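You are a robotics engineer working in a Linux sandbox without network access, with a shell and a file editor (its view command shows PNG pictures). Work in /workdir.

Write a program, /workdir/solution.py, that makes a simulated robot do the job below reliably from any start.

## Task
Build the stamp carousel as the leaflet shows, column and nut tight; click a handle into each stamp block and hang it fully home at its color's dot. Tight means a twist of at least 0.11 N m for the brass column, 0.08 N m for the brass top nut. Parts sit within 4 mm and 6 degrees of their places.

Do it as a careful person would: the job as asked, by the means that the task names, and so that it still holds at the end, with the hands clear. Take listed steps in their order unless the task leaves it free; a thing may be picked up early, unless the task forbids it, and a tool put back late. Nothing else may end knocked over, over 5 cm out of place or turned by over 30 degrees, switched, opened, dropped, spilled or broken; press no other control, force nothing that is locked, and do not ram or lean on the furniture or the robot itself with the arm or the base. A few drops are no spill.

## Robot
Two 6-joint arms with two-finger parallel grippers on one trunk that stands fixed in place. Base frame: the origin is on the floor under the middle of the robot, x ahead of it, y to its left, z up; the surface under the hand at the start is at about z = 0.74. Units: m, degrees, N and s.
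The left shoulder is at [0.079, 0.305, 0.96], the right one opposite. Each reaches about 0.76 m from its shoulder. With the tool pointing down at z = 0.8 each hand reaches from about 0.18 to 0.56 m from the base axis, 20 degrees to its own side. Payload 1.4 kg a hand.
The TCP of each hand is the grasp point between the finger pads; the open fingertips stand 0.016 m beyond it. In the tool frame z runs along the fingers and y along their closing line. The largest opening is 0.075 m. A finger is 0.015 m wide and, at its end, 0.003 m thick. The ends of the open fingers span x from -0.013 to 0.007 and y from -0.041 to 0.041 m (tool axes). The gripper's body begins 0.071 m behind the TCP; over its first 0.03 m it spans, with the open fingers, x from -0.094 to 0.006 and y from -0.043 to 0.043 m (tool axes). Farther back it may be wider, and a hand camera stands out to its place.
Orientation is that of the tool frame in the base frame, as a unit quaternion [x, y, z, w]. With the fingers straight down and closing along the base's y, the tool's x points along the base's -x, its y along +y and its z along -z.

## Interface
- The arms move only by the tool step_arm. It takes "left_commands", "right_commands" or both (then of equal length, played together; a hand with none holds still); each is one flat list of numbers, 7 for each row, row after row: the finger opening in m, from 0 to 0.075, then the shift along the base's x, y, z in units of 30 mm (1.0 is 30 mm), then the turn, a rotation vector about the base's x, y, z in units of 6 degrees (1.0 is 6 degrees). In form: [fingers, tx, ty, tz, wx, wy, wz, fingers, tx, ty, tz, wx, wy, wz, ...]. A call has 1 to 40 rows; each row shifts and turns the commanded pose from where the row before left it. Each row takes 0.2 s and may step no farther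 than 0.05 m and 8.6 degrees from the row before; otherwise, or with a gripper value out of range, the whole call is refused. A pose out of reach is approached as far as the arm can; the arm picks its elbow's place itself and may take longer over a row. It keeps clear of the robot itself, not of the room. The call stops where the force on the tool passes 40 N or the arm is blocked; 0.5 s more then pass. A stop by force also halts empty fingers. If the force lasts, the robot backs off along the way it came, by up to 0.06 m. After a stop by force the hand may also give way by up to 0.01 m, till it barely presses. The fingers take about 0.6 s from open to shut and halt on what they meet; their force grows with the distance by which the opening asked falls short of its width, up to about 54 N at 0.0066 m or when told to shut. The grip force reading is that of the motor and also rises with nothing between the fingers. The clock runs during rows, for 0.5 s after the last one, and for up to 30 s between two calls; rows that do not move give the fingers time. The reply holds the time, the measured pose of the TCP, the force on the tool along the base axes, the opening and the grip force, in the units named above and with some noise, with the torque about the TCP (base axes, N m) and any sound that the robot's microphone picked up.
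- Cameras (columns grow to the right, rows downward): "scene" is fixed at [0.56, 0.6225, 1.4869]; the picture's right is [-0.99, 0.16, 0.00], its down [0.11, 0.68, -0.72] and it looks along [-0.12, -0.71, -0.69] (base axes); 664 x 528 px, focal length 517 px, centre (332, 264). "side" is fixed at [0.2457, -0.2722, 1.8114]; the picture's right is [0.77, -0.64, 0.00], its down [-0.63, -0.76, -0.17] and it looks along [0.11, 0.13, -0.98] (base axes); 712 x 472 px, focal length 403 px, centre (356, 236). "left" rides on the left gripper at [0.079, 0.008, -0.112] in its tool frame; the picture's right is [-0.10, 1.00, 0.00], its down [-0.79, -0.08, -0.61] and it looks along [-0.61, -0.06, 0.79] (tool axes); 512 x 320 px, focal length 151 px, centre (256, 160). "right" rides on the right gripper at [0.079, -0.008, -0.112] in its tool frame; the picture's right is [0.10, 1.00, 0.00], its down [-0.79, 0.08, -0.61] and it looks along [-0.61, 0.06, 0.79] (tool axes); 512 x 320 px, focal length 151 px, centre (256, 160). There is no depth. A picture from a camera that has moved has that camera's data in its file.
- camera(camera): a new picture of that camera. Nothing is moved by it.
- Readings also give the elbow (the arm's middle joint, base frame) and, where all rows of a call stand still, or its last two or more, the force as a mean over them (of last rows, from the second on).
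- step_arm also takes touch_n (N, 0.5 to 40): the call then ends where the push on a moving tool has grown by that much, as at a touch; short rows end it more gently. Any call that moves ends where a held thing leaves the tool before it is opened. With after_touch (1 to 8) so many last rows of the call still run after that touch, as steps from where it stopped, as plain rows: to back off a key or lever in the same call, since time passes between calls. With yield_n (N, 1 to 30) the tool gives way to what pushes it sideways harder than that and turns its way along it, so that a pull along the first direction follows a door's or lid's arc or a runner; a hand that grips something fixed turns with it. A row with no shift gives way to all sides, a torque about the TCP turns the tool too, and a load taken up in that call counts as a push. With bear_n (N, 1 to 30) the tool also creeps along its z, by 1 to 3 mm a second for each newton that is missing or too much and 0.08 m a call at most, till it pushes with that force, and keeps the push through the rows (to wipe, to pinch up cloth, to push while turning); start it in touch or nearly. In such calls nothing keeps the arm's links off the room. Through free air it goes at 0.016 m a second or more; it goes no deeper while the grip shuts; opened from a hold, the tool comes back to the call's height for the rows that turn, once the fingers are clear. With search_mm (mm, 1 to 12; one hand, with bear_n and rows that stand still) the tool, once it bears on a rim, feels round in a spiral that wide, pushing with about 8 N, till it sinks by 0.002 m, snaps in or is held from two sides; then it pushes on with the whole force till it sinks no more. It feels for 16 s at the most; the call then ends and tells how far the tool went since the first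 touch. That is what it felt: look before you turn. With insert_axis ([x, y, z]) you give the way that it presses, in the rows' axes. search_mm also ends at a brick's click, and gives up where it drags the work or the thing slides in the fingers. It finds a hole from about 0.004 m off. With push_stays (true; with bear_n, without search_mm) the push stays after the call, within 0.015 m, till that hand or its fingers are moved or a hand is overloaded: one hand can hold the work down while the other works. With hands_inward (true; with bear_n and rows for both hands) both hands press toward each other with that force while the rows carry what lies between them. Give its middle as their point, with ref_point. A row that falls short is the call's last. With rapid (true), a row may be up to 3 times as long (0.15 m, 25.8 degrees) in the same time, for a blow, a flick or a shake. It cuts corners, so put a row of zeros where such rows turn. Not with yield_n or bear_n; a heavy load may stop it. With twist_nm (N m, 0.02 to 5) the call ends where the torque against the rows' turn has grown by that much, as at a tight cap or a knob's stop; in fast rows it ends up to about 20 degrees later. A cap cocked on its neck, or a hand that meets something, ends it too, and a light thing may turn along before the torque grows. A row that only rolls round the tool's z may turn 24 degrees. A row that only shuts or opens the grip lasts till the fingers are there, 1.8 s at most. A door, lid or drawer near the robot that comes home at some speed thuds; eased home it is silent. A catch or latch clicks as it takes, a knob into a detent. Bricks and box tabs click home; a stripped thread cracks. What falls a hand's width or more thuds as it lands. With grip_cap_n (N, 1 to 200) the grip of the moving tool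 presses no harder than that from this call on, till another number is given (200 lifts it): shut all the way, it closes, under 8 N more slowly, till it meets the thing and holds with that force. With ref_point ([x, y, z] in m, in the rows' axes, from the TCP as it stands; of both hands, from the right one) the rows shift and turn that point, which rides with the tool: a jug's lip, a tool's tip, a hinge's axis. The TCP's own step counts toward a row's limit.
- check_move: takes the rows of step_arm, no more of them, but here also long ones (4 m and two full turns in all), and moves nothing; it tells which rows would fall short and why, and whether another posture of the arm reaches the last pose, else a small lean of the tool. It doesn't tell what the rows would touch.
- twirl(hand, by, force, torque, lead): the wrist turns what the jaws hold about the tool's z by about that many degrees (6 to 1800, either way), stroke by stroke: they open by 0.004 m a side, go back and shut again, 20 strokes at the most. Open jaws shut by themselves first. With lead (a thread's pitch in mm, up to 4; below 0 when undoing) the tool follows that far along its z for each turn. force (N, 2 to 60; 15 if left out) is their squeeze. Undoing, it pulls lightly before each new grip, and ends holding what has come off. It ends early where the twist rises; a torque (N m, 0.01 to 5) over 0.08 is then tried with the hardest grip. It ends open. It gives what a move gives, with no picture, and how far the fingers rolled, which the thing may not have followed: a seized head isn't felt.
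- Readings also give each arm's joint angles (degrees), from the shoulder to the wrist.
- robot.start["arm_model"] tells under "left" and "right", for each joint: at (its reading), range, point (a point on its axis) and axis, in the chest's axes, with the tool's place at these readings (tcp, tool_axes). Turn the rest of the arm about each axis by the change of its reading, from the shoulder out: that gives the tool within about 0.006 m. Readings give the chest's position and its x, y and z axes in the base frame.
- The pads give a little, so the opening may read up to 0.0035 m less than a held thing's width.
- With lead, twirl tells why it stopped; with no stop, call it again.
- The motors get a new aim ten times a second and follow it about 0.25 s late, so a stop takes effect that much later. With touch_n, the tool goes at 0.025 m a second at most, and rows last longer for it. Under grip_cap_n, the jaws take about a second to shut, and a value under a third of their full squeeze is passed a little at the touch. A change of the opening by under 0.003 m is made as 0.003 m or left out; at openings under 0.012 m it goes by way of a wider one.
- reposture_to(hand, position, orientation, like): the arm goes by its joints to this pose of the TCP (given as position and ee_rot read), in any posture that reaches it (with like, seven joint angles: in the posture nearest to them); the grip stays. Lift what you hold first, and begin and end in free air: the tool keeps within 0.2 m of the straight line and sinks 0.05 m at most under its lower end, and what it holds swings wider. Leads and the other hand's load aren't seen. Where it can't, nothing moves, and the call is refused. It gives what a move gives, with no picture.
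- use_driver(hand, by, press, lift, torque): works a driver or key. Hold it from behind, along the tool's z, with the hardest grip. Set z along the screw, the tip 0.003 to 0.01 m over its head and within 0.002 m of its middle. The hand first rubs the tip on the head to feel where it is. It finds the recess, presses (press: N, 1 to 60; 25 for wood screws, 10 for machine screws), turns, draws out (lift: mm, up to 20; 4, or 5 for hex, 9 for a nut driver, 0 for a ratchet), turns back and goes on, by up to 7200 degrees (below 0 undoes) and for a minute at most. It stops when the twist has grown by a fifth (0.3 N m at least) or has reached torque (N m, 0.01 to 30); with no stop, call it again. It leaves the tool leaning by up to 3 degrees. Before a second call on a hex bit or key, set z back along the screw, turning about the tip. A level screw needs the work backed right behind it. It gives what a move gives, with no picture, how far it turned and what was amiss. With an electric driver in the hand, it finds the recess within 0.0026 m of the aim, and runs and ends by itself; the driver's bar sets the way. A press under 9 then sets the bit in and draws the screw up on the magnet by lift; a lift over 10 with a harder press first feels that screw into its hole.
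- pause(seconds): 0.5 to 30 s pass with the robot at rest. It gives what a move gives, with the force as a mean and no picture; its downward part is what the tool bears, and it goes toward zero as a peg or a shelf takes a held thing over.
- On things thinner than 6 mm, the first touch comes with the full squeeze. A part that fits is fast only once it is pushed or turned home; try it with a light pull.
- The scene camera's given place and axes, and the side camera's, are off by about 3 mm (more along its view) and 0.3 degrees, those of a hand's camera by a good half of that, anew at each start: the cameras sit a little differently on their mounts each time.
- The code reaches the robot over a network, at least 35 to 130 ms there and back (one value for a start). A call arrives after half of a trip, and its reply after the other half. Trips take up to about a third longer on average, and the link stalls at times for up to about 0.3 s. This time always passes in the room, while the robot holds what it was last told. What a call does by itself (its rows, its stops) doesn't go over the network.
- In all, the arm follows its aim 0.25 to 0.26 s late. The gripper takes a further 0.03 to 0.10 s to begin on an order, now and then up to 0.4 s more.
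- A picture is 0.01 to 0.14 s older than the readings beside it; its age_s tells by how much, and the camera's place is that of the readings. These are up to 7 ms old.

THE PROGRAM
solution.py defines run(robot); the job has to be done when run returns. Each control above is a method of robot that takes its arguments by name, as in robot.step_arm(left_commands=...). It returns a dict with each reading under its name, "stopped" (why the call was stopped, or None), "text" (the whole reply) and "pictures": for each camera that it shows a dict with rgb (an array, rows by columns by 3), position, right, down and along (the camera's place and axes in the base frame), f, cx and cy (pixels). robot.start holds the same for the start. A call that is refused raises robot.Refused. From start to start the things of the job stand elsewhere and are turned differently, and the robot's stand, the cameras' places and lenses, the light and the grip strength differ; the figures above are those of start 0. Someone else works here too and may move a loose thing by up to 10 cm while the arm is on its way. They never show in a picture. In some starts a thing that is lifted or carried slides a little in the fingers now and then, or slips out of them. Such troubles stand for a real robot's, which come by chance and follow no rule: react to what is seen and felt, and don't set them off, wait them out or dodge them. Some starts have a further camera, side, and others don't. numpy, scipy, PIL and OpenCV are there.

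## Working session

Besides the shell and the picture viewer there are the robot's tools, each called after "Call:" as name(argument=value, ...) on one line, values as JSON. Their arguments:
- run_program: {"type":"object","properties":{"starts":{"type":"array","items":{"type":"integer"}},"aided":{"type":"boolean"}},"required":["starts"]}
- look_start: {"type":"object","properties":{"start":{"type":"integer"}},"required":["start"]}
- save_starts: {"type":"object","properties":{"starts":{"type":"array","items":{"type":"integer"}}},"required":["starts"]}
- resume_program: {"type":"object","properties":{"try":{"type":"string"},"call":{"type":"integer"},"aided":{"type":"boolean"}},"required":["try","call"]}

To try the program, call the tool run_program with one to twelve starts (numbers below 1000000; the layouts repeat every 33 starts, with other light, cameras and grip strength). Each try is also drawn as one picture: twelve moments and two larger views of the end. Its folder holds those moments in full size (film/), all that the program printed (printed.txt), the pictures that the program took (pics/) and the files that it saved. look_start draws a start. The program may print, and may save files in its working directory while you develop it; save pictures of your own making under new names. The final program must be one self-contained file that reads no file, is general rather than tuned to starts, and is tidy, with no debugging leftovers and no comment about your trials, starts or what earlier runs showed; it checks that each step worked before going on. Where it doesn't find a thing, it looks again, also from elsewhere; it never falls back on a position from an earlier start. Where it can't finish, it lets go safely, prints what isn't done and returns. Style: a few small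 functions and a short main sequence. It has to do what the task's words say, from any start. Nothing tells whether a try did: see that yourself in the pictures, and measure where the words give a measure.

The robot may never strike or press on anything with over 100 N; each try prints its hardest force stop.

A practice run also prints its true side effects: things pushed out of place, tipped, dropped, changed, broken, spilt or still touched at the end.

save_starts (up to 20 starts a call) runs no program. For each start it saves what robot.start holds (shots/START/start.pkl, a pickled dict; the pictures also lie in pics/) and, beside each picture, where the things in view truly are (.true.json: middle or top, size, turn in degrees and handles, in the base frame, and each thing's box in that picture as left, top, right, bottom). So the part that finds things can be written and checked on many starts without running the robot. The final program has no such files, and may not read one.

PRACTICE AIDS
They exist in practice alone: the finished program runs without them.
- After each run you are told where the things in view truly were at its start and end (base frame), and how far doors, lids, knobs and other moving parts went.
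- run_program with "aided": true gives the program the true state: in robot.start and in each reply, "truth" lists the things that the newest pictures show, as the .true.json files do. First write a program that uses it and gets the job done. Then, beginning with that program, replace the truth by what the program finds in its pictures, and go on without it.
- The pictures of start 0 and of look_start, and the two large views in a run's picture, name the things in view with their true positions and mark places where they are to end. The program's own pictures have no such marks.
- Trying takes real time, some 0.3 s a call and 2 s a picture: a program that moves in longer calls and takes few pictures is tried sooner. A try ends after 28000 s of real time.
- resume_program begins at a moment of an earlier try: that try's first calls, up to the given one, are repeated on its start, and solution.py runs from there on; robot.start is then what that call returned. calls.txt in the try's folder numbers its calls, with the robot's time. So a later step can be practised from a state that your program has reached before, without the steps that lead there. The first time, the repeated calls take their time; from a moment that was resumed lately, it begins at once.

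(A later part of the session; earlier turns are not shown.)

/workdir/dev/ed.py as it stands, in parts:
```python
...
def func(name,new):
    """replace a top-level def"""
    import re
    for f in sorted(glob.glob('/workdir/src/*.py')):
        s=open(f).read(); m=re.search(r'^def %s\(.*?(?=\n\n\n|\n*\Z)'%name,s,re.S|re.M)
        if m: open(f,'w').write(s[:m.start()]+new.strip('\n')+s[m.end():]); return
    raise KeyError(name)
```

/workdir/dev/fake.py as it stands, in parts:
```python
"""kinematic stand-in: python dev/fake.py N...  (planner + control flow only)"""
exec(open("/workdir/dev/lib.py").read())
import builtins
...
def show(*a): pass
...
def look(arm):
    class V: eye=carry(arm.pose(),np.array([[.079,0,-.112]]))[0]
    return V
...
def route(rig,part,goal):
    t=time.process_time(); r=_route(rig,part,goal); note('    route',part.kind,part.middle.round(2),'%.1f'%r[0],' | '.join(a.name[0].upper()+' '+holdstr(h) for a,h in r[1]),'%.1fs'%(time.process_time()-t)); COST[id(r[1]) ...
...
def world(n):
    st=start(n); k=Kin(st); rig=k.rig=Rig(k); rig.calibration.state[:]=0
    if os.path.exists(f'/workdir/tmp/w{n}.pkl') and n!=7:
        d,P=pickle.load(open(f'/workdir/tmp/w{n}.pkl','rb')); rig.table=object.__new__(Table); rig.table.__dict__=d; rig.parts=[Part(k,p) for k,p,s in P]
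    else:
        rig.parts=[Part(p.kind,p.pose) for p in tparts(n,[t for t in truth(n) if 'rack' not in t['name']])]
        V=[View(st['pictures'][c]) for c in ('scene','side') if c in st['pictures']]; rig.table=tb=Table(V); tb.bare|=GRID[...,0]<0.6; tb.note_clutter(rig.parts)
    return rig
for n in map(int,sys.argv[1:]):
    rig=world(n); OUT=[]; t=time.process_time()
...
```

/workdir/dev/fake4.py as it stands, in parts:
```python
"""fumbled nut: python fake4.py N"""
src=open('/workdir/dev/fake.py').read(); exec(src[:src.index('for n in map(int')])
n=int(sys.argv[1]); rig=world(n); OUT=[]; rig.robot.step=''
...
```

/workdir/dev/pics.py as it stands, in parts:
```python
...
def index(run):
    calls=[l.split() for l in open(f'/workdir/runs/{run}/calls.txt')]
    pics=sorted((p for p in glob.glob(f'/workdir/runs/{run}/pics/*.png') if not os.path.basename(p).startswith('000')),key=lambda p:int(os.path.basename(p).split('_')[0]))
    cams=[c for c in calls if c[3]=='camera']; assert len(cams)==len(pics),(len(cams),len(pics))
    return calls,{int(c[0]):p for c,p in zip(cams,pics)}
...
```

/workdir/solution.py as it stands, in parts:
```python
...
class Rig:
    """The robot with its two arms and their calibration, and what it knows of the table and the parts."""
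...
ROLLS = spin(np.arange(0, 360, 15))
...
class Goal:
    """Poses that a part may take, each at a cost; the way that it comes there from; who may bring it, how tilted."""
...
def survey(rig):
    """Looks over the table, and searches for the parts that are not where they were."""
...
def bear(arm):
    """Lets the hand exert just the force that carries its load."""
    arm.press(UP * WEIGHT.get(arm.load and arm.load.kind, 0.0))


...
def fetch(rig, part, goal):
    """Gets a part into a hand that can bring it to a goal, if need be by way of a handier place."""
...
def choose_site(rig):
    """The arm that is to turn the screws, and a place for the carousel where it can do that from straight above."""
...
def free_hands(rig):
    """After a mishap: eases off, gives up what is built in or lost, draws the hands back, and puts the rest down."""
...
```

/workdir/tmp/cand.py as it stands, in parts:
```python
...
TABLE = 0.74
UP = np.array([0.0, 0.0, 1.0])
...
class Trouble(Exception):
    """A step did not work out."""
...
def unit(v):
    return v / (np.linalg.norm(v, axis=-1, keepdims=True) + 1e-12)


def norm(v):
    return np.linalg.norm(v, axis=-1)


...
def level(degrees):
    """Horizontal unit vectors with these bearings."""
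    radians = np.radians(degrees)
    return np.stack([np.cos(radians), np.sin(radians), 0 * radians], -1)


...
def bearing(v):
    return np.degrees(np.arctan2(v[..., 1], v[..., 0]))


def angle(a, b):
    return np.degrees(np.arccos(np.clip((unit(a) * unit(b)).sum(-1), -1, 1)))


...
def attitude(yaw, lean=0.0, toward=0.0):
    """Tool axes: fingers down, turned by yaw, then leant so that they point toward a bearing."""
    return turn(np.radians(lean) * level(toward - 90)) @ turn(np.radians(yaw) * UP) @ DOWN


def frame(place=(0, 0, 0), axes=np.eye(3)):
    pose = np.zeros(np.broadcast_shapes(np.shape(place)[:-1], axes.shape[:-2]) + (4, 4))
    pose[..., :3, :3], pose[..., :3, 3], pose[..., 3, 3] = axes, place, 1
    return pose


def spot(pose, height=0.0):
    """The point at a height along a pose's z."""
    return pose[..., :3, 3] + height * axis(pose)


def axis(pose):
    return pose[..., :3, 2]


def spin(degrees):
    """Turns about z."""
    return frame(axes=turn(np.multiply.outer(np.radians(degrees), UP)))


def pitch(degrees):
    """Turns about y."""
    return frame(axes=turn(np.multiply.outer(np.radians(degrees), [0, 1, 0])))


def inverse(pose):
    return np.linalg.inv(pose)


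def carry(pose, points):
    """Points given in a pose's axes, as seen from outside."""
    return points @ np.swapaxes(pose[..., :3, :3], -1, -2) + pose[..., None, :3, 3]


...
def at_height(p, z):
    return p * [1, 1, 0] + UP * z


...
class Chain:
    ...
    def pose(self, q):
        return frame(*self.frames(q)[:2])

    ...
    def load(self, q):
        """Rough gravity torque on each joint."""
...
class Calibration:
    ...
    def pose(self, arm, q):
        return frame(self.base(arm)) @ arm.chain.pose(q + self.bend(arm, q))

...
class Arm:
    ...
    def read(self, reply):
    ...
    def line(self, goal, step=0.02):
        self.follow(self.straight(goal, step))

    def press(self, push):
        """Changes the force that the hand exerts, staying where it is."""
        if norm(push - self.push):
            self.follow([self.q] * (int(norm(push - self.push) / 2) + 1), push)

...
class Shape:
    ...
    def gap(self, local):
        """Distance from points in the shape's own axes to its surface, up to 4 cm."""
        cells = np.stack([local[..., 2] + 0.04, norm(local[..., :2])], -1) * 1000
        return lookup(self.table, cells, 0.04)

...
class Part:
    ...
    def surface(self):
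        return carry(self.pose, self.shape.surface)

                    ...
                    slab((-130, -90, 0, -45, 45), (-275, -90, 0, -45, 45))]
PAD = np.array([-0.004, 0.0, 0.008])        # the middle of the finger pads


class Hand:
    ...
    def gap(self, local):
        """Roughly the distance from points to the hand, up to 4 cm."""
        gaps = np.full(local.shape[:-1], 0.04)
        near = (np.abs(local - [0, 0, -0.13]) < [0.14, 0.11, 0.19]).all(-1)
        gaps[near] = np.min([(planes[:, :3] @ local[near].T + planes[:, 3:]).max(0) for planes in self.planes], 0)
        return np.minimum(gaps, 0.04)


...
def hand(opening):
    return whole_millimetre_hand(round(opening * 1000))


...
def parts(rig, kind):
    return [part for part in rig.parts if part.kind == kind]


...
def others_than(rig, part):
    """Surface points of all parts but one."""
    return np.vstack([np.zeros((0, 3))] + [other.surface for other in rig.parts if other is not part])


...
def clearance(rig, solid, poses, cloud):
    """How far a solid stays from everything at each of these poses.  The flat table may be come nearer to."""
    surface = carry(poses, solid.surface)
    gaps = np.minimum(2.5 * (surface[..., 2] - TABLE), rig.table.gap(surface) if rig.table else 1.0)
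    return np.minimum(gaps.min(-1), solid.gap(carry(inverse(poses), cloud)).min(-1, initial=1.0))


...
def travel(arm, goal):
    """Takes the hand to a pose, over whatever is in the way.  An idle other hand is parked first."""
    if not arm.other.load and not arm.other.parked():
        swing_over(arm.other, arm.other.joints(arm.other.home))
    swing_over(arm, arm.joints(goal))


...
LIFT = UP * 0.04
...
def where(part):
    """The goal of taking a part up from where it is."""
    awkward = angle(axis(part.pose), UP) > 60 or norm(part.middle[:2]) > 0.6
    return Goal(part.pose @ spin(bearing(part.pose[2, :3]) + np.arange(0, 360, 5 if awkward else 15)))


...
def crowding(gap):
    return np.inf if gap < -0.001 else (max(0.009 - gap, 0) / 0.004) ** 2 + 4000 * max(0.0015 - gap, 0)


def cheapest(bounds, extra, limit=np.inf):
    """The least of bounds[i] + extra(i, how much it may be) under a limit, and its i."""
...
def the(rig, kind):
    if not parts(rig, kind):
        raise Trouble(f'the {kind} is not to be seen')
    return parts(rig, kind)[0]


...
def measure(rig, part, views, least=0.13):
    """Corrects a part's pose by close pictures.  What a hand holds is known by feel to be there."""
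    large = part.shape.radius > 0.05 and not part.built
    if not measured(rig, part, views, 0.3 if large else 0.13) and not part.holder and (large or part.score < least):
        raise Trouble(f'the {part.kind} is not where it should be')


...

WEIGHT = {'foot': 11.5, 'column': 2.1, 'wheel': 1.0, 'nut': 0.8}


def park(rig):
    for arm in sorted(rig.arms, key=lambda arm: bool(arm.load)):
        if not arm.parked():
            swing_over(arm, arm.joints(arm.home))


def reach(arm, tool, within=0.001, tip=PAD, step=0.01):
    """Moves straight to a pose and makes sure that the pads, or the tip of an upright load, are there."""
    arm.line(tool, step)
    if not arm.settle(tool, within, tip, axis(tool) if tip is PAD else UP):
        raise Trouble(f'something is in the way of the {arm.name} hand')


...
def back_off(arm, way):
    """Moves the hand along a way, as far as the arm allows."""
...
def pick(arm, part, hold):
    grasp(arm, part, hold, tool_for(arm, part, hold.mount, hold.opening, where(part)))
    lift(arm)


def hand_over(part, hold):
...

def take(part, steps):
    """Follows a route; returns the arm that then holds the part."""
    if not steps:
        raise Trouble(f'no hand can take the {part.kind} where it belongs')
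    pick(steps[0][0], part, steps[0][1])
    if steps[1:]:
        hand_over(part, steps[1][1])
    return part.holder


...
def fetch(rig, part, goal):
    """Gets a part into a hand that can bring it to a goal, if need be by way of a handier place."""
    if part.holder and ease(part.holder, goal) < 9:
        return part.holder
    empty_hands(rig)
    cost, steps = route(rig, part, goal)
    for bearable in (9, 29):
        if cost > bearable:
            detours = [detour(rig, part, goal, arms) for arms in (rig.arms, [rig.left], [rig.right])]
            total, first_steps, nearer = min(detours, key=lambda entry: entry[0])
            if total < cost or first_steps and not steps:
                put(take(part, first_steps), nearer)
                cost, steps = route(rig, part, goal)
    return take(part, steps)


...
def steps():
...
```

```bash
cd /workdir && cat > tmp/edit5.py <<'E'
import sys; sys.path.insert(0,'/workdir/dev'); from ed import *
func('take','''def dragging(arm, part):
    """The pose in which a hand best sets its fingertips on a far part, and the way to drag that part nearer."""
    out, cloud, tips = unit((part.middle - arm.chain.root) * [1, 1, 0]), others_than(arm.rig, part), hand(2 * TIP[0])
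    if abs(axis(part.pose)[2]) < 0.5:
        places = [spot(part.pose, height) + 0.003 * out for height in part.shape.height * np.linspace(0.1, 0.9, 9)]
    else:
        places = [part.middle - share * part.shape.radius * out for share in np.linspace(0, 0.7, 8)]
    tops = [at_height(place, part.surface[norm((part.surface - place)[:, :2]) < 0.008, 2].max(initial=TABLE)) for place in places]
    tools = np.array([frame(top, attitude(toward, lean, toward)) @ frame(-TIP)
                      for top, lean, toward in product(tops, range(20, 57, 3), bearing(out) + np.array([0, -15, 15]))])
    room = np.minimum(arm.room(tools), arm.room(frame(LIFT) @ tools))
    costs = np.where(room > 0, (np.maximum(12 - room, 0) / 4) ** 2 + 60 * norm(carry(tools, TIP[None])[:, 0] - part.middle), np.inf)
    digs = lambda tool: 1000 * max(-0.001 - tips.gap(carry(inverse(tool), part.surface)).min(), 0)
    i = cheapest(costs, lambda i, _: crowding(clearance(arm.rig, tips, tools[i], cloud)) + digs(tools[i]), 30)[1]
    if i is None:
        raise Trouble(f'the {part.kind} is out of reach')
    drags = 0.06 * level(bearing(-out) + np.array([0, -15, 15, -30, 30]))
    gaps = np.minimum(clearance(arm.rig, part.shape, frame(drags + UP * 0.004) @ part.pose, cloud),
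                      clearance(arm.rig, tips, frame(drags) @ tools[i], cloud))
    return tools[i], drags[gaps.round(3).argmax()]


def draw_nearer(arm, part):
    """Presses the fingertips on a part that lies too far out to be gripped, and drags it over the table."""
    (tool, way), planned, arm.opening = dragging(arm, part), part.middle, 2 * TIP[0]
    travel(arm, frame(LIFT) @ tool)
    part.missed = True
    measure(arm.rig, part, [arm.look()])
    reach(arm, frame(part.middle - planned + UP * 0.005) @ tool, 0.002, TIP, 0.007)
    arm.line(frame(part.middle - planned) @ tool, 0.002)
    arm.press(-8 * UP)
    show(arm, 'pressing')
    arm.line(frame(way) @ arm.pose(), 0.004)
    show(arm, 'dragged')
    arm.press(0 * UP)
    back_off(arm, LIFT)


def take(part, steps):
    """Follows a route; returns the arm that then holds the part.  With no route, a far part is drawn nearer for another try."""
    if not steps:
        nearest = min(RIG.arms, key=lambda arm: norm(part.middle - arm.chain.root))
        if norm((part.middle - nearest.chain.root)[:2]) > 0.55:
            draw_nearer(nearest, part)
        raise Trouble(f'no hand can take the {part.kind} where it belongs')
    pick(steps[0][0], part, steps[0][1])
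    if steps[1:]:
        hand_over(part, steps[1][1])
    return part.holder
''')
func('take','''def take(part, steps):
    """Follows a route; returns the arm that then holds the part."""
    if not steps:
        raise Trouble(f'no hand can take the {part.kind} where it belongs')
    pick(steps[0][0], part, steps[0][1])
    if steps[1:]:
        hand_over(part, steps[1][1])
    return part.holder
''')
rep("""                cost, steps = route(rig, part, goal)
    return take(part, steps)
""","""                cost, steps = route(rig, part, goal)
    nearest = min(rig.arms, key=lambda arm: norm(part.middle - arm.chain.root))
    if not steps and norm((part.middle - nearest.chain.root)[:2]) > 0.55:
        draw_nearer(nearest, part)      # for the next try
    return take(part, steps)
""")
rep("""PAD = np.array([-0.004, 0.0, 0.008])        # the middle of the finger pads
""","""PAD = np.array([-0.004, 0.0, 0.008])        # the middle of the finger pads
TIP = np.array([0.004, 0.0, 0.0175])        # the fingertips' edge on the camera's side
""")
rep("hand(2 * TIP[0])","hand(STRADDLE)")
rep("part.middle, 2 * TIP[0]","part.middle, STRADDLE")
rep("""WEIGHT = {'foot': 11.5, 'column': 2.1, 'wheel': 1.0, 'nut': 0.8}
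""","""WEIGHT = {'foot': 11.5, 'column': 2.1, 'wheel': 1.0, 'nut': 0.8}
STRADDLE = 0.006        # the opening with which the fingertips ride on a round part
""")
E
python tmp/edit5.py; cat > tmp/far.py <<'E'
src=open('/workdir/dev/fake.py').read(); exec(src[:src.index('for n in map(int')])
def lay(p,xy,h,t,yaw): p.pose=frame([*xy,TABLE+h/1000])@spin(yaw)@pitch(t)@frame(-UP*p.shape.middle)
def test(rig,p):
    arm=min(rig.arms,key=lambda a:norm(p.middle-a.chain.root)); t=time.process_time()
    try:
        tool,way=dragging(arm,p); tip=carry(tool,TIP[None])[0]
        print(p.kind,p.middle,'span %.3f'%norm((p.middle-arm.chain.root)[:2]),'tip',tip,'lean %.0f room %.1f'%(angle(axis(tool),-UP),arm.room(tool)),'way',way,'%.1fs'%(time.process_time()-t),end=' ')
        rig.robot.step=''; draw_nearer(arm,p); park(rig); print('ok')
    except Trouble as e: print(p.kind,p.middle,e)
rig=world(29); w=the(rig,'wheel')
for xy in ([.729,-.494],[.749,-.503],[.77,-.51]): lay(w,xy,3,0,37); test(rig,w)
rig=world(32); c=the(rig,'column')
for yaw in (16,196,103): 
    a=level(yaw); lay(c,(np.array([.728,-.106,0])-a*0.0165)[:2],14,91.5,yaw); test(rig,c)
rig=world(0); h=parts(rig,'handle')[0]
for yaw in (-2,178,80):
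    a=level(yaw); lay(h,(np.array([.765,-.481,0])+a*0.0175)[:2],12.3,90,yaw); test(rig,h)
for yaw in (-2,178,80):
    a=level(yaw); lay(h,(np.array([.735,-.471,0])+a*0.0175)[:2],12.3,90,yaw); test(rig,h)
E
timeout 120 python tmp/far.py
```

```text
wheel [ 0.729 -0.494  0.743] span 0.697 tip [ 0.722 -0.492  0.762] lean 56 room 11.8 way [-0.058  0.017  0.   ] 0.1s ok
wheel [ 0.749 -0.503  0.743] span 0.718 tip [ 0.713 -0.492  0.744] lean 53 room 11.4 way [-0.058  0.017  0.   ] 0.1s ok
wheel [ 0.77  -0.51   0.743] span 0.741 tip [ 0.719 -0.495  0.744] lean 53 room 9.3 way [-0.058  0.017  0.   ] 0.1s ok
column [ 0.712 -0.111  0.754] span 0.679 tip [ 0.708 -0.112  0.763] lean 53 room 14.4 way [-0.042 -0.043 -0.   ] 0.0s ok
column [ 0.744 -0.101  0.754] span 0.712 tip [ 0.731 -0.105  0.762] lean 56 room 10.9 way [-0.042 -0.043 -0.   ] 0.1s ok
column [ 0.732 -0.122  0.754] span 0.695 tip [ 0.734 -0.117  0.762] lean 56 room 11.0 way [-0.043 -0.042 -0.   ] 0.1s ok
handle [ 0.782 -0.482  0.752] span 0.745 tip [ 0.744 -0.481  0.76 ] lean 56 room 7.8 way [-0.058 -0.016  0.   ] 0.1s ok
handle [ 0.748 -0.48   0.752] span 0.711 tip [ 0.744 -0.481  0.764] lean 56 room 7.8 way [-0.058 -0.016  0.   ] 0.1s ok
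handle [ 0.768 -0.464  0.752] the handle is out of reach
handle [ 0.752 -0.472  0.752] span 0.713 tip [ 0.738 -0.472  0.764] lean 56 room 10.6 way [-0.058 -0.017  0.   ] 0.1s ok
handle [ 0.718 -0.47   0.752] span 0.679 tip [ 0.72  -0.471  0.764] lean 53 room 12.7 way [-0.058  0.015  0.   ] 0.1s ok
handle [ 0.738 -0.454  0.752] span 0.695 tip [ 0.741 -0.454  0.764] lean 56 room 10.9 way [-0.059  0.013  0.   ] 0.1s ok
```

```bash
cd /workdir && cat > tmp/edit6.py <<'E'
import sys; sys.path.insert(0,'/workdir/dev'); from ed import *
func('dragging','''def dragging(arm, part):
    """The pose in which a hand best sets its fingertips on a far part, and the way to drag that part nearer."""
    out, cloud, tips = unit((part.middle - arm.chain.root) * [1, 1, 0]), others_than(arm.rig, part), hand(STRADDLE)
    lengthwise, shares = axis(part.pose), np.linspace(0.1, 0.9, 9)[:, None]
    if abs(lengthwise[2]) < 0.5:
        places = carry(part.pose, UP * shares * part.shape.height) + 0.003 * out
    else:
        places = part.middle - (0.3 + 0.35 * shares) * part.shape.radius * out
    tops = [at_height(place, part.surface[norm((part.surface - place)[:, :2]) < 0.008, 2].max(initial=TABLE)) for place in places]
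    tools = np.array([frame(top, attitude(toward, lean, toward)) @ frame(-TIP)
                      for top, lean, toward in product(tops, range(35, 57, 3), bearing(out) + np.array([0, -15, 15]))])
    room = np.minimum(arm.room(tools), arm.room(frame(LIFT) @ tools))
    costs = np.where(room > 0, (np.maximum(12 - room, 0) / 4) ** 2 + 60 * norm(carry(tools, TIP[None])[:, 0] - part.middle), np.inf)
    digs = lambda tool: 1000 * max(-0.001 - tips.gap(carry(inverse(tool), part.surface)).min(), 0)
    i = cheapest(costs, lambda i, _: crowding(clearance(arm.rig, tips, tools[i], cloud)) + digs(tools[i]), 30)[1]
    if i is None:
        raise Trouble(f'the {part.kind} is out of reach')
    inward = -lengthwise * (lengthwise @ out) if abs(lengthwise @ out) > 0.6 else -out      # so that it does not roll
    drags = 0.06 * level(bearing(inward) + np.array([0, -15, 15, -30, 30]))
    gaps = np.minimum(clearance(arm.rig, part.shape, frame(drags + UP * 0.004) @ part.pose, cloud),
                      clearance(arm.rig, tips, frame(drags) @ tools[i], cloud))
    return tools[i], drags[np.minimum(gaps, 0.003).argmax()]
''')
E
python tmp/edit6.py; timeout 100 python tmp/far.py; cat > tmp/hook.py <<'E'


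def note(*a): print(*a)
def mm(v): return np.round(np.array(v) * 1000, 1)
def show(arm, tag=''): print('  ', tag, mm(carry(arm.pose(), TIP[None])[0]), 'lean %.0f' % angle(axis(arm.pose()), -UP), 'F', arm.force, 'w', arm.width)
_run = run
def run(robot):
    if 'truth' not in robot.start:
        return _run(robot)
    rig = Rig(robot); survey(rig); rig.builder, rig.site = choose_site(rig)
    near = lambda p: min(rig.arms, key=lambda a: norm(p.middle - a.chain.root))
    span = lambda p: norm((p.middle - near(p).chain.root)[:2])
    wheel = the(rig, 'wheel'); far = span(wheel) > 0.67
    lying = sorted([p for p in parts(rig, 'handle') if abs(axis(p.pose)[2]) < 0.5], key=span)
    for p in [wheel] if far else [the(rig, 'column'), *lying[-2:], wheel]:
        print(p.kind, mm(p.middle), 'axis', np.round(axis(p.pose), 2), 'span %.3f' % span(p))
        try: draw_nearer(near(p), p)
        except Trouble as e: print('  TROUBLE', e); bear(near(p))
    if far:
        try:
            free_hands(rig); survey(rig); wheel = the(rig, 'wheel'); print('refound', mm(wheel.middle), wheel.score)
            arm = fetch(rig, wheel, Goal(frame(rig.site + UP * 0.137) @ ROLLS, UP * 0.025, tilt=35) if 0 else where(wheel)); print('held', arm.width)
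        except Trouble as e: print('  TROUBLE', e)
E
cat src/[0-8]*.py tmp/hook.py > solution.py; python -c "import solution"
```

```text
wheel [ 0.729 -0.494  0.743] span 0.697 tip [ 0.705 -0.487  0.744] lean 50 room 12.8 way [-0.058  0.017  0.   ] 0.1s ok
wheel [ 0.749 -0.503  0.743] span 0.718 tip [ 0.717 -0.494  0.744] lean 53 room 10.1 way [-0.058  0.017  0.   ] 0.1s ok
wheel [ 0.77  -0.51   0.743] span 0.741 tip [ 0.725 -0.497  0.744] lean 53 room 9.2 way [-0.058  0.017  0.   ] 0.1s ok
column [ 0.712 -0.111  0.754] span 0.679 tip [ 0.708 -0.112  0.763] lean 53 room 13.0 way [-0.058 -0.017 -0.   ] 0.0s ok
column [ 0.744 -0.101  0.754] span 0.712 tip [ 0.731 -0.105  0.762] lean 56 room 10.9 way [-0.042 -0.043 -0.   ] 0.0s ok
column [ 0.732 -0.122  0.754] span 0.695 tip [ 0.734 -0.117  0.762] lean 56 room 11.0 way [-0.043 -0.042 -0.   ] 0.0s ok
handle [ 0.782 -0.482  0.752] span 0.745 tip [ 0.744 -0.481  0.76 ] lean 56 room 7.8 way [-0.06   0.002  0.   ] 0.0s ok
handle [ 0.748 -0.48   0.752] span 0.711 tip [ 0.744 -0.481  0.764] lean 56 room 7.8 way [-0.06   0.002  0.   ] 0.0s ok
handle [ 0.768 -0.464  0.752] the handle is out of reach
handle [ 0.752 -0.472  0.752] span 0.713 tip [ 0.738 -0.472  0.764] lean 56 room 10.6 way [-0.06   0.002  0.   ] 0.0s ok
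handle [ 0.718 -0.47   0.752] span 0.679 tip [ 0.72  -0.471  0.764] lean 53 room 12.7 way [-0.06   0.002  0.   ] 0.0s ok
handle [ 0.738 -0.454  0.752] span 0.695 tip [ 0.741 -0.454  0.764] lean 56 room 10.9 way [-0.059  0.013  0.   ] 0.0s ok
```

Call:
run_program(starts=[227,230,228,233,225], aided=true)

```text
start 227: the program ran to its end; ended at 153 s after 57 calls; force stops 0; side effects: none; picture: runs/040_start227/film.png
truly, at the start (base frame, m): carousel foot middle [0.505, -0.059, 0.755], turned -154.0 degrees; slotted wheel middle [0.729, -0.494, 0.751], turned 38.0 degrees; red stamp block middle [0.685, 0.119, 0.75], turned 174.0 degrees; orange stamp block middle [0.502, 0.258, 0.75], turned -167.0 degrees; yellow stamp block middle [0.693, -0.001, 0.75], turned -5.0 degrees; green stamp block middle [0.458, 0.096, 0.75], turned -151.0 degrees; blue stamp block middle [0.61, 0.109, 0.75], turned -98.0 degrees; purple stamp block middle [0.567, 0.274, 0.75], turned 129.0 degrees; brass column middle [0.643, -0.164, 0.754], turned 91.0 degrees; brass top nut middle [0.546, -0.539, 0.752], turned 125.0 degrees; stamp handle middle [0.435, -0.19, 0.752], turned -40.0 degrees; stamp handle middle [0.433, -0.315, 0.774], turned -87.0 degrees; stamp handle middle [0.435, -0.37, 0.774], turned -87.0 degrees; stamp handle middle [0.572, -0.215, 0.752], turned -141.0 degrees; stamp handle middle [0.488, -0.312, 0.774], turned -87.0 degrees; stamp handle middle [0.584, -0.389, 0.752], turned -105.0 degrees
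truly, at the end (base frame, m): carousel foot middle [0.505, -0.059, 0.755], turned -154.0 degrees; slotted wheel middle [0.754, -0.505, 0.751], turned 45.0 degrees; red stamp block middle [0.685, 0.119, 0.75], turned 174.0 degrees; orange stamp block middle [0.502, 0.258, 0.75], turned -167.0 degrees; yellow stamp block middle [0.693, -0.001, 0.75], turned -5.0 degrees; green stamp block middle [0.458, 0.096, 0.75], turned -151.0 degrees; blue stamp block middle [0.61, 0.109, 0.75], turned -98.0 degrees; purple stamp block middle [0.567, 0.274, 0.75], turned 129.0 degrees; brass column middle [0.643, -0.164, 0.754], turned 91.0 degrees; brass top nut middle [0.546, -0.539, 0.752], turned 125.0 degrees; stamp handle middle [0.435, -0.19, 0.752], turned -40.0 degrees; stamp handle middle [0.433, -0.315, 0.774], turned -87.0 degrees; stamp handle middle [0.435, -0.37, 0.774], turned -87.0 degrees; stamp handle middle [0.572, -0.215, 0.752], turned -141.0 degrees; stamp handle middle [0.488, -0.312, 0.774], turned -87.0 degrees; stamp handle middle [0.584, -0.389, 0.752], turned -105.0 degrees
wheel [ 729.2 -506.3  743.3] axis [ 0.01 -0.01  1.  ] span 0.700
  TROUBLE the right arm stopped: stopped in row 5 (right hand): the arm was blocked (hand on something outside); the commanded pose is now the measured one
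refound [ 729.2 -503.8  744. ] 0.6975853951787739
  TROUBLE the right hand missed its hold

start 230: the program ran to its end; ended at 147 s after 57 calls; force stops 0; side effects: wj carousel wheel is still touched; picture: runs/040_start230/film.png
truly, at the start (base frame, m): carousel foot middle [0.516, -0.151, 0.755], turned 111.0 degrees; slotted wheel middle [0.729, -0.484, 0.751], turned 0.0 degrees; red stamp block middle [0.635, 0.091, 0.75], turned -98.0 degrees; orange stamp block middle [0.502, 0.257, 0.75], turned -24.0 degrees; yellow stamp block middle [0.575, 0.046, 0.75], turned -74.0 degrees; green stamp block middle [0.551, -0.019, 0.75], turned 57.0 degrees; blue stamp block middle [0.422, 0.049, 0.75], turned -119.0 degrees; purple stamp block middle [0.704, 0.255, 0.75], turned 33.0 degrees; brass column middle [0.679, -0.121, 0.754], turned 103.0 degrees; brass top nut middle [0.525, -0.536, 0.752], turned -43.0 degrees; stamp handle middle [0.442, -0.305, 0.774], turned -90.0 degrees; stamp handle middle [0.398, -0.371, 0.755], turned -150.0 degrees; stamp handle middle [0.403, -0.525, 0.752], turned -26.0 degrees; stamp handle middle [0.583, -0.302, 0.752], turned 96.0 degrees; stamp handle middle [0.498, -0.36, 0.774], turned -90.0 degrees; stamp handle middle [0.47, -0.539, 0.752], turned 74.0 degrees
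truly, at the end (base frame, m): carousel foot middle [0.516, -0.151, 0.755], turned 111.0 degrees; slotted wheel middle [0.723, -0.484, 0.776], turned 0.0 degrees; red stamp block middle [0.635, 0.091, 0.75], turned -98.0 degrees; orange stamp block middle [0.502, 0.257, 0.75], turned -24.0 degrees; yellow stamp block middle [0.575, 0.046, 0.75], turned -74.0 degrees; green stamp block middle [0.551, -0.019, 0.75], turned 57.0 degrees; blue stamp block middle [0.422, 0.049, 0.75], turned -119.0 degrees; purple stamp block middle [0.704, 0.255, 0.75], turned 33.0 degrees; brass column middle [0.679, -0.121, 0.754], turned 103.0 degrees; brass top nut middle [0.525, -0.536, 0.752], turned -43.0 degrees; stamp handle middle [0.442, -0.305, 0.774], turned -90.0 degrees; stamp handle middle [0.398, -0.371, 0.755], turned -150.0 degrees; stamp handle middle [0.403, -0.525, 0.752], turned -26.0 degrees; stamp handle middle [0.583, -0.302, 0.752], turned 96.0 degrees; stamp handle middle [0.498, -0.36, 0.774], turned -90.0 degrees; stamp handle middle [0.47, -0.539, 0.752], turned 74.0 degrees
wheel [ 730.1 -485.8  743. ] axis [ 0.01 -0.01  1.  ] span 0.695
  TROUBLE the right arm stopped: stopped in row 5 (right hand): the arm was blocked (hand on something outside); the commanded pose is now the measured one
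refound [ 732.1 -486.5  743. ] 0.6183248705493292
held 0.0273

start 228: the program ran to its end; ended at 135 s after 54 calls; force stops 0; side effects: none; picture: runs/040_start228/film.png
truly, at the start (base frame, m): carousel foot middle [0.476, -0.095, 0.755], turned 1.0 degrees; slotted wheel middle [0.569, -0.432, 0.751], turned 149.0 degrees; red stamp block middle [0.539, 0.09, 0.75], turned 100.0 degrees; orange stamp block middle [0.41, 0.265, 0.75], turned 47.0 degrees; yellow stamp block middle [0.482, 0.017, 0.75], turned 62.0 degrees; green stamp block middle [0.383, 0.05, 0.75], turned 128.0 degrees; blue stamp block middle [0.523, 0.19, 0.75], turned -49.0 degrees; purple stamp block middle [0.394, 0.342, 0.75], turned -95.0 degrees; brass column middle [0.513, -0.263, 0.754], turned 7.0 degrees; brass top nut middle [0.326, -0.478, 0.752], turned -147.0 degrees; stamp handle middle [0.284, -0.188, 0.751], turned 48.0 degrees; stamp handle middle [0.225, -0.188, 0.752], turned 56.0 degrees; stamp handle middle [0.239, -0.349, 0.752], turned -92.0 degrees; stamp handle middle [0.389, -0.258, 0.752], turned -7.0 degrees; stamp handle middle [0.433, -0.373, 0.752], turned 94.0 degrees; stamp handle middle [0.348, -0.365, 0.774], turned -90.0 degrees
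truly, at the end (base frame, m): carousel foot middle [0.476, -0.095, 0.755], turned 1.0 degrees; slotted wheel middle [0.542, -0.412, 0.751], turned 145.0 degrees; red stamp block middle [0.539, 0.09, 0.75], turned 100.0 degrees; orange stamp block middle [0.41, 0.265, 0.75], turned 47.0 degrees; yellow stamp block middle [0.482, 0.017, 0.75], turned 62.0 degrees; green stamp block middle [0.383, 0.05, 0.75], turned 128.0 degrees; blue stamp block middle [0.523, 0.19, 0.75], turned -49.0 degrees; purple stamp block middle [0.394, 0.342, 0.75], turned -95.0 degrees; brass column middle [0.493, -0.276, 0.753], turned -80.0 degrees; brass top nut middle [0.326, -0.478, 0.752], turned -147.0 degrees; stamp handle middle [0.284, -0.188, 0.751], turned 48.0 degrees; stamp handle middle [0.225, -0.188, 0.752], turned 56.0 degrees; stamp handle middle [0.209, -0.349, 0.752], turned 180.0 degrees; stamp handle middle [0.367, -0.256, 0.752], turned 175.0 degrees; stamp handle middle [0.426, -0.374, 0.752], turned -176.0 degrees; stamp handle middle [0.304, -0.339, 0.765], turned -121.0 degrees
column [ 496.3 -265.4  754.1] axis [ 0.99  0.11 -0.03] span 0.438
   pressing [ 490.7 -265.3  761.6] lean 35 F [-1.6 -0.9  9.2] w 0.0057
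   dragged [ 450.3 -293.5  762.3] lean 37 F [2.7 2.  4.7] w 0.006
handle [ 385.2 -277.2  752.2] axis [-0.12 -0.99 -0.  ] span 0.326
   pressing [ 389.2 -272.6  762.8] lean 50 F [1.3 0.6 5.8] w 0.0057
  TROUBLE the right arm stopped: out of reach
handle [ 432.4 -392.7  752.5] axis [ 0.06 -1.    0.01] span 0.384
   pressing [ 439.1 -393.8  764.6] lean 50 F [-0.1 -0.4  7.7] w 0.0057
   dragged [ 367.5 -351.9  744.2] lean 44 F [ 1.7 -2.   1.1] w 0.006
wheel [ 567.9 -434.8  743.4] axis [ 0.01 -0.01  1.  ] span 0.525
   pressing [ 544.2 -425.8  744. ] lean 35 F [-0.6  0.6  9.2] w 0.0057
   dragged [ 507.8 -393.3  745.2] lean 37 F [ 1.7 -2.6  5.1] w 0.0057

start 233: the program ran to its end; ended at 147 s after 56 calls; force stops 0; side effects: none; picture: runs/040_start233/film.png
truly, at the start (base frame, m): carousel foot middle [0.357, 0.062, 0.755], turned -9.0 degrees; slotted wheel middle [0.636, -0.382, 0.751], turned 163.0 degrees; red stamp block middle [0.689, 0.219, 0.75], turned 23.0 degrees; orange stamp block middle [0.445, 0.345, 0.75], turned 27.0 degrees; yellow stamp block middle [0.652, -0.035, 0.75], turned -171.0 degrees; green stamp block middle [0.582, 0.221, 0.75], turned -100.0 degrees; blue stamp block middle [0.483, 0.192, 0.75], turned 42.0 degrees; purple stamp block middle [0.498, 0.273, 0.75], turned 12.0 degrees; brass column middle [0.617, 0.082, 0.754], turned 48.0 degrees; brass top nut middle [0.563, -0.17, 0.752], turned -144.0 degrees; stamp handle middle [0.518, 0.035, 0.752], turned 75.0 degrees; stamp handle middle [0.341, -0.219, 0.752], turned 177.0 degrees; stamp handle middle [0.392, -0.265, 0.774], turned -90.0 degrees; stamp handle middle [0.561, -0.044, 0.752], turned 121.0 degrees; stamp handle middle [0.448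, -0.21, 0.774], turned -90.0 degrees; stamp handle middle [0.465, -0.348, 0.752], turned 94.0 degrees
truly, at the end (base frame, m): carousel foot middle [0.357, 0.062, 0.755], turned -9.0 degrees; slotted wheel middle [0.6, -0.378, 0.751], turned 163.0 degrees; red stamp block middle [0.689, 0.219, 0.75], turned 23.0 degrees; orange stamp block middle [0.445, 0.345, 0.75], turned 27.0 degrees; yellow stamp block middle [0.652, -0.035, 0.75], turned -171.0 degrees; green stamp block middle [0.582, 0.221, 0.75], turned -100.0 degrees; blue stamp block middle [0.483, 0.192, 0.75], turned 42.0 degrees; purple stamp block middle [0.498, 0.273, 0.75], turned 12.0 degrees; brass column middle [0.621, 0.079, 0.753], turned -40.0 degrees; brass top nut middle [0.563, -0.17, 0.752], turned -144.0 degrees; stamp handle middle [0.493, 0.042, 0.752], turned 164.0 degrees; stamp handle middle [0.341, -0.219, 0.752], turned 177.0 degrees; stamp handle middle [0.392, -0.265, 0.774], turned -90.0 degrees; stamp handle middle [0.555, -0.047, 0.752], turned -149.0 degrees; stamp handle middle [0.448, -0.21, 0.774], turned -90.0 degrees; stamp handle middle [0.465, -0.348, 0.752], turned 94.0 degrees
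column [606.2  69.2 753.9] axis [ 0.67  0.74 -0.03] span 0.593
   pressing [607.8  73.8 758. ] lean 34 F [ 0.   0.4 11.3] w 0.0061
   dragged [554.2 106.6 742.2] lean 33 F [ 2.9 -2.9  2.5] w 0.0061
handle [513.4  16.9 752.4] axis [-0.25 -0.97 -0.01] span 0.535
   pressing [514.5  14.4 763.3] lean 35 F [ 0.6 -0.5  7.4] w 0.0061
   dragged [447.6  49.9 742.2] lean 31 F [ 2.6 -2.9  1.3] w 0.0059
handle [570.1 -60.5 752.3] axis [ 0.52 -0.85 -0.01] span 0.563
   pressing [573.5 -56.2 764. ] lean 50 F [-0.6 -0.7  6.9] w 0.0059
   dragged [504.9 -90.7 742.4] lean 46 F [2.9 0.5 0.6] w 0.0061
wheel [ 635.9 -385.8  743.3] axis [ 0.01 -0.01  1.  ] span 0.582
   pressing [ 611.4 -382.1  745.1] lean 35 F [ 0.6 -0.4  9. ] w 0.0059
   dragged [ 561.8 -375.7  745.6] lean 37 F [4.3 0.2 6. ] w 0.0059

start 225: the program ran to its end; ended at 145 s after 57 calls; force stops 0; side effects: none; picture: runs/040_start225/film.png
truly, at the start (base frame, m): carousel foot middle [0.403, -0.051, 0.755], turned 15.0 degrees; slotted wheel middle [0.685, -0.434, 0.751], turned -87.0 degrees; red stamp block middle [0.574, 0.084, 0.75], turned 177.0 degrees; orange stamp block middle [0.529, 0.278, 0.75], turned -85.0 degrees; yellow stamp block middle [0.549, -0.146, 0.75], turned -65.0 degrees; green stamp block middle [0.51, 0.079, 0.75], turned -53.0 degrees; blue stamp block middle [0.552, 0.192, 0.75], turned 77.0 degrees; purple stamp block middle [0.627, 0.146, 0.75], turned 48.0 degrees; brass column middle [0.628, -0.234, 0.754], turned -83.0 degrees; brass top nut middle [0.649, -0.114, 0.752], turned 80.0 degrees; stamp handle middle [0.353, -0.205, 0.752], turned 138.0 degrees; stamp handle middle [0.385, -0.285, 0.774], turned -92.0 degrees; stamp handle middle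 [0.559, -0.433, 0.752], turned -90.0 degrees; stamp handle middle [0.561, -0.272, 0.752], turned 97.0 degrees; stamp handle middle [0.5, -0.368, 0.751], turned 100.0 degrees; stamp handle middle [0.457, -0.438, 0.752], turned -2.0 degrees
truly, at the end (base frame, m): carousel foot middle [0.403, -0.051, 0.755], turned 15.0 degrees; slotted wheel middle [0.656, -0.414, 0.751], turned -89.0 degrees; red stamp block middle [0.574, 0.084, 0.75], turned 177.0 degrees; orange stamp block middle [0.529, 0.278, 0.75], turned -85.0 degrees; yellow stamp block middle [0.549, -0.146, 0.75], turned -65.0 degrees; green stamp block middle [0.51, 0.079, 0.75], turned -53.0 degrees; blue stamp block middle [0.552, 0.192, 0.75], turned 77.0 degrees; purple stamp block middle [0.627, 0.146, 0.75], turned 48.0 degrees; brass column middle [0.612, -0.236, 0.753], turned -171.0 degrees; brass top nut middle [0.649, -0.114, 0.752], turned 80.0 degrees; stamp handle middle [0.353, -0.205, 0.752], turned 138.0 degrees; stamp handle middle [0.381, -0.284, 0.774], turned -92.0 degrees; stamp handle middle [0.496, -0.44, 0.752], turned 14.0 degrees; stamp handle middle [0.508, -0.279, 0.752], turned 8.0 degrees; stamp handle middle [0.5, -0.368, 0.751], turned 100.0 degrees; stamp handle middle [0.457, -0.438, 0.752], turned -2.0 degrees
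column [ 625.5 -216.3  754. ] axis [ 0.13 -0.99 -0.03] span 0.572
   pressing [ 629.7 -219.8  761.4] lean 41 F [-1.7 -0.2  8.2] w 0.006
   dragged [ 569.4 -247.7  741.1] lean 39 F [4.2 1.6 2.5] w 0.006
handle [ 563.5 -288.1  752.3] axis [ 0.13 -0.99  0.  ] span 0.504
   pressing [ 550.3 -292.7  762.5] lean 35 F [-0.2 -0.5  7.9] w 0.006
   dragged [ 468.3 -298.   742.3] lean 30 F [ 2.2 -1.4  1.2] w 0.006
handle [ 555.6 -414.8  752.6] axis [-0.13  0.99  0.01] span 0.509
   pressing [ 553.8 -417.3  757. ] lean 51 F [0.4 0.3 5. ] w 0.006
   dragged [ 504.2 -411.4  764.2] lean 54 F [ 1.9 -1.7  6.6] w 0.006
wheel [ 685.5 -433.3  743.1] axis [ 0.01 -0.01  1.  ] span 0.639
   pressing [ 663.5 -426.5  743.5] lean 38 F [-0.5 -0.2 10.8] w 0.006
   dragged [ 625.5 -398.3  744.9] lean 41 F [ 3.1 -1.   4.6] w 0.006
```

```bash
cd /workdir && for r in 227 230; do python dev/pics.py 040_start$r list 0 999; done; python - <<'E'
import sys,json,cv2,numpy as np; sys.path.insert(0,'dev'); from pics import index
ims=[]
for r in (227,230):
    calls,P=index(f'040_start{r}'); ks=sorted(P)
    for c in [ks[10],*ks[-3:]]:
        d=json.load(open(P[c].replace('.png','.json'))); print(r,c,d['position'],d['along'])
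        im=cv2.resize(cv2.imread(P[c]),(448,280)); cv2.putText(im,f'{r}:{c}',(3,14),0,0.5,(0,255,255)); ims.append(im)
cv2.imwrite('tmp/n1.png',np.vstack([np.hstack(ims[:4]),np.hstack(ims[4:])]))
E
ls runs/040_start227/film
```

```text
1:3 2:5 3:5:S 4:8 5:8:L 6:14 7:14:L 8:18 9:18:L 10:22 11:22:L 12:26 13:28 14:28:R 15:32 16:33:R 17:36 18:36:R 19:39 20:39:R 21:43 22:44:S 23:73 24:73:R 25:75 26:77 27:79 28:80 29:85 30:88 31:88:L 32:91 33:91:L 34:94 35:94:L 36:99 37:99:L 38:103 39:105 40:105:R 41:109 42:109:R 43:113 44:113:R 45:116 46:116:R 47:120 48:121:S 49:142 50:142:R 51:145 52:145:R 53:148 54:149 55:150 56:151 57:153
1:3 2:5 3:5:S 4:8 5:8:L 6:14 7:14:L 8:20 9:20:L 10:23 11:23:L 12:27 13:29 14:29:R 15:33 16:34:R 17:37 18:37:R 19:40 20:40:R 21:44 22:45:S 23:77 24:77:R 25:79 26:81 27:83 28:84 29:89 30:91 31:91:L 32:94 33:94:L 34:98 35:98:L 36:101 37:101:L 38:106 39:108 40:108:R 41:111 42:111:R 43:114 44:115:R 45:117 46:117:R 47:122 48:122:S 49:138 50:138:R 51:140 52:141:R 53:143 54:144 55:145 56:147 57:147:R
227 24 [0.558, -0.4561, 0.8025] [0.9754, -0.2103, -0.0656]
227 48 [0.8389, 0.6122, 1.5385] [-0.3063, -0.6592, -0.6868]
227 50 [0.5467, -0.4562, 0.7882] [0.9854, -0.1688, -0.0198]
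227 52 [0.5689, -0.4648, 0.7727] [0.9866, -0.1631, -0.0]
230 24 [0.5634, -0.4445, 0.814] [0.9713, -0.2377, -0.0069]
230 50 [0.5515, -0.4362, 0.8017] [0.9593, -0.2811, 0.0268]
230 52 [0.5716, -0.4415, 0.783] [0.9624, -0.2685, 0.042]
230 57 [0.5847, -0.4415, 0.8023] [0.955, -0.2963, 0.002]
00_0s.png
01_6s.png
02_22s.png
03_28s.png
04_44s.png
05_73s.png
06_86s.png
07_99s.png
08_113s.png
09_121s.png
10_143s.png
11_153s.png
```

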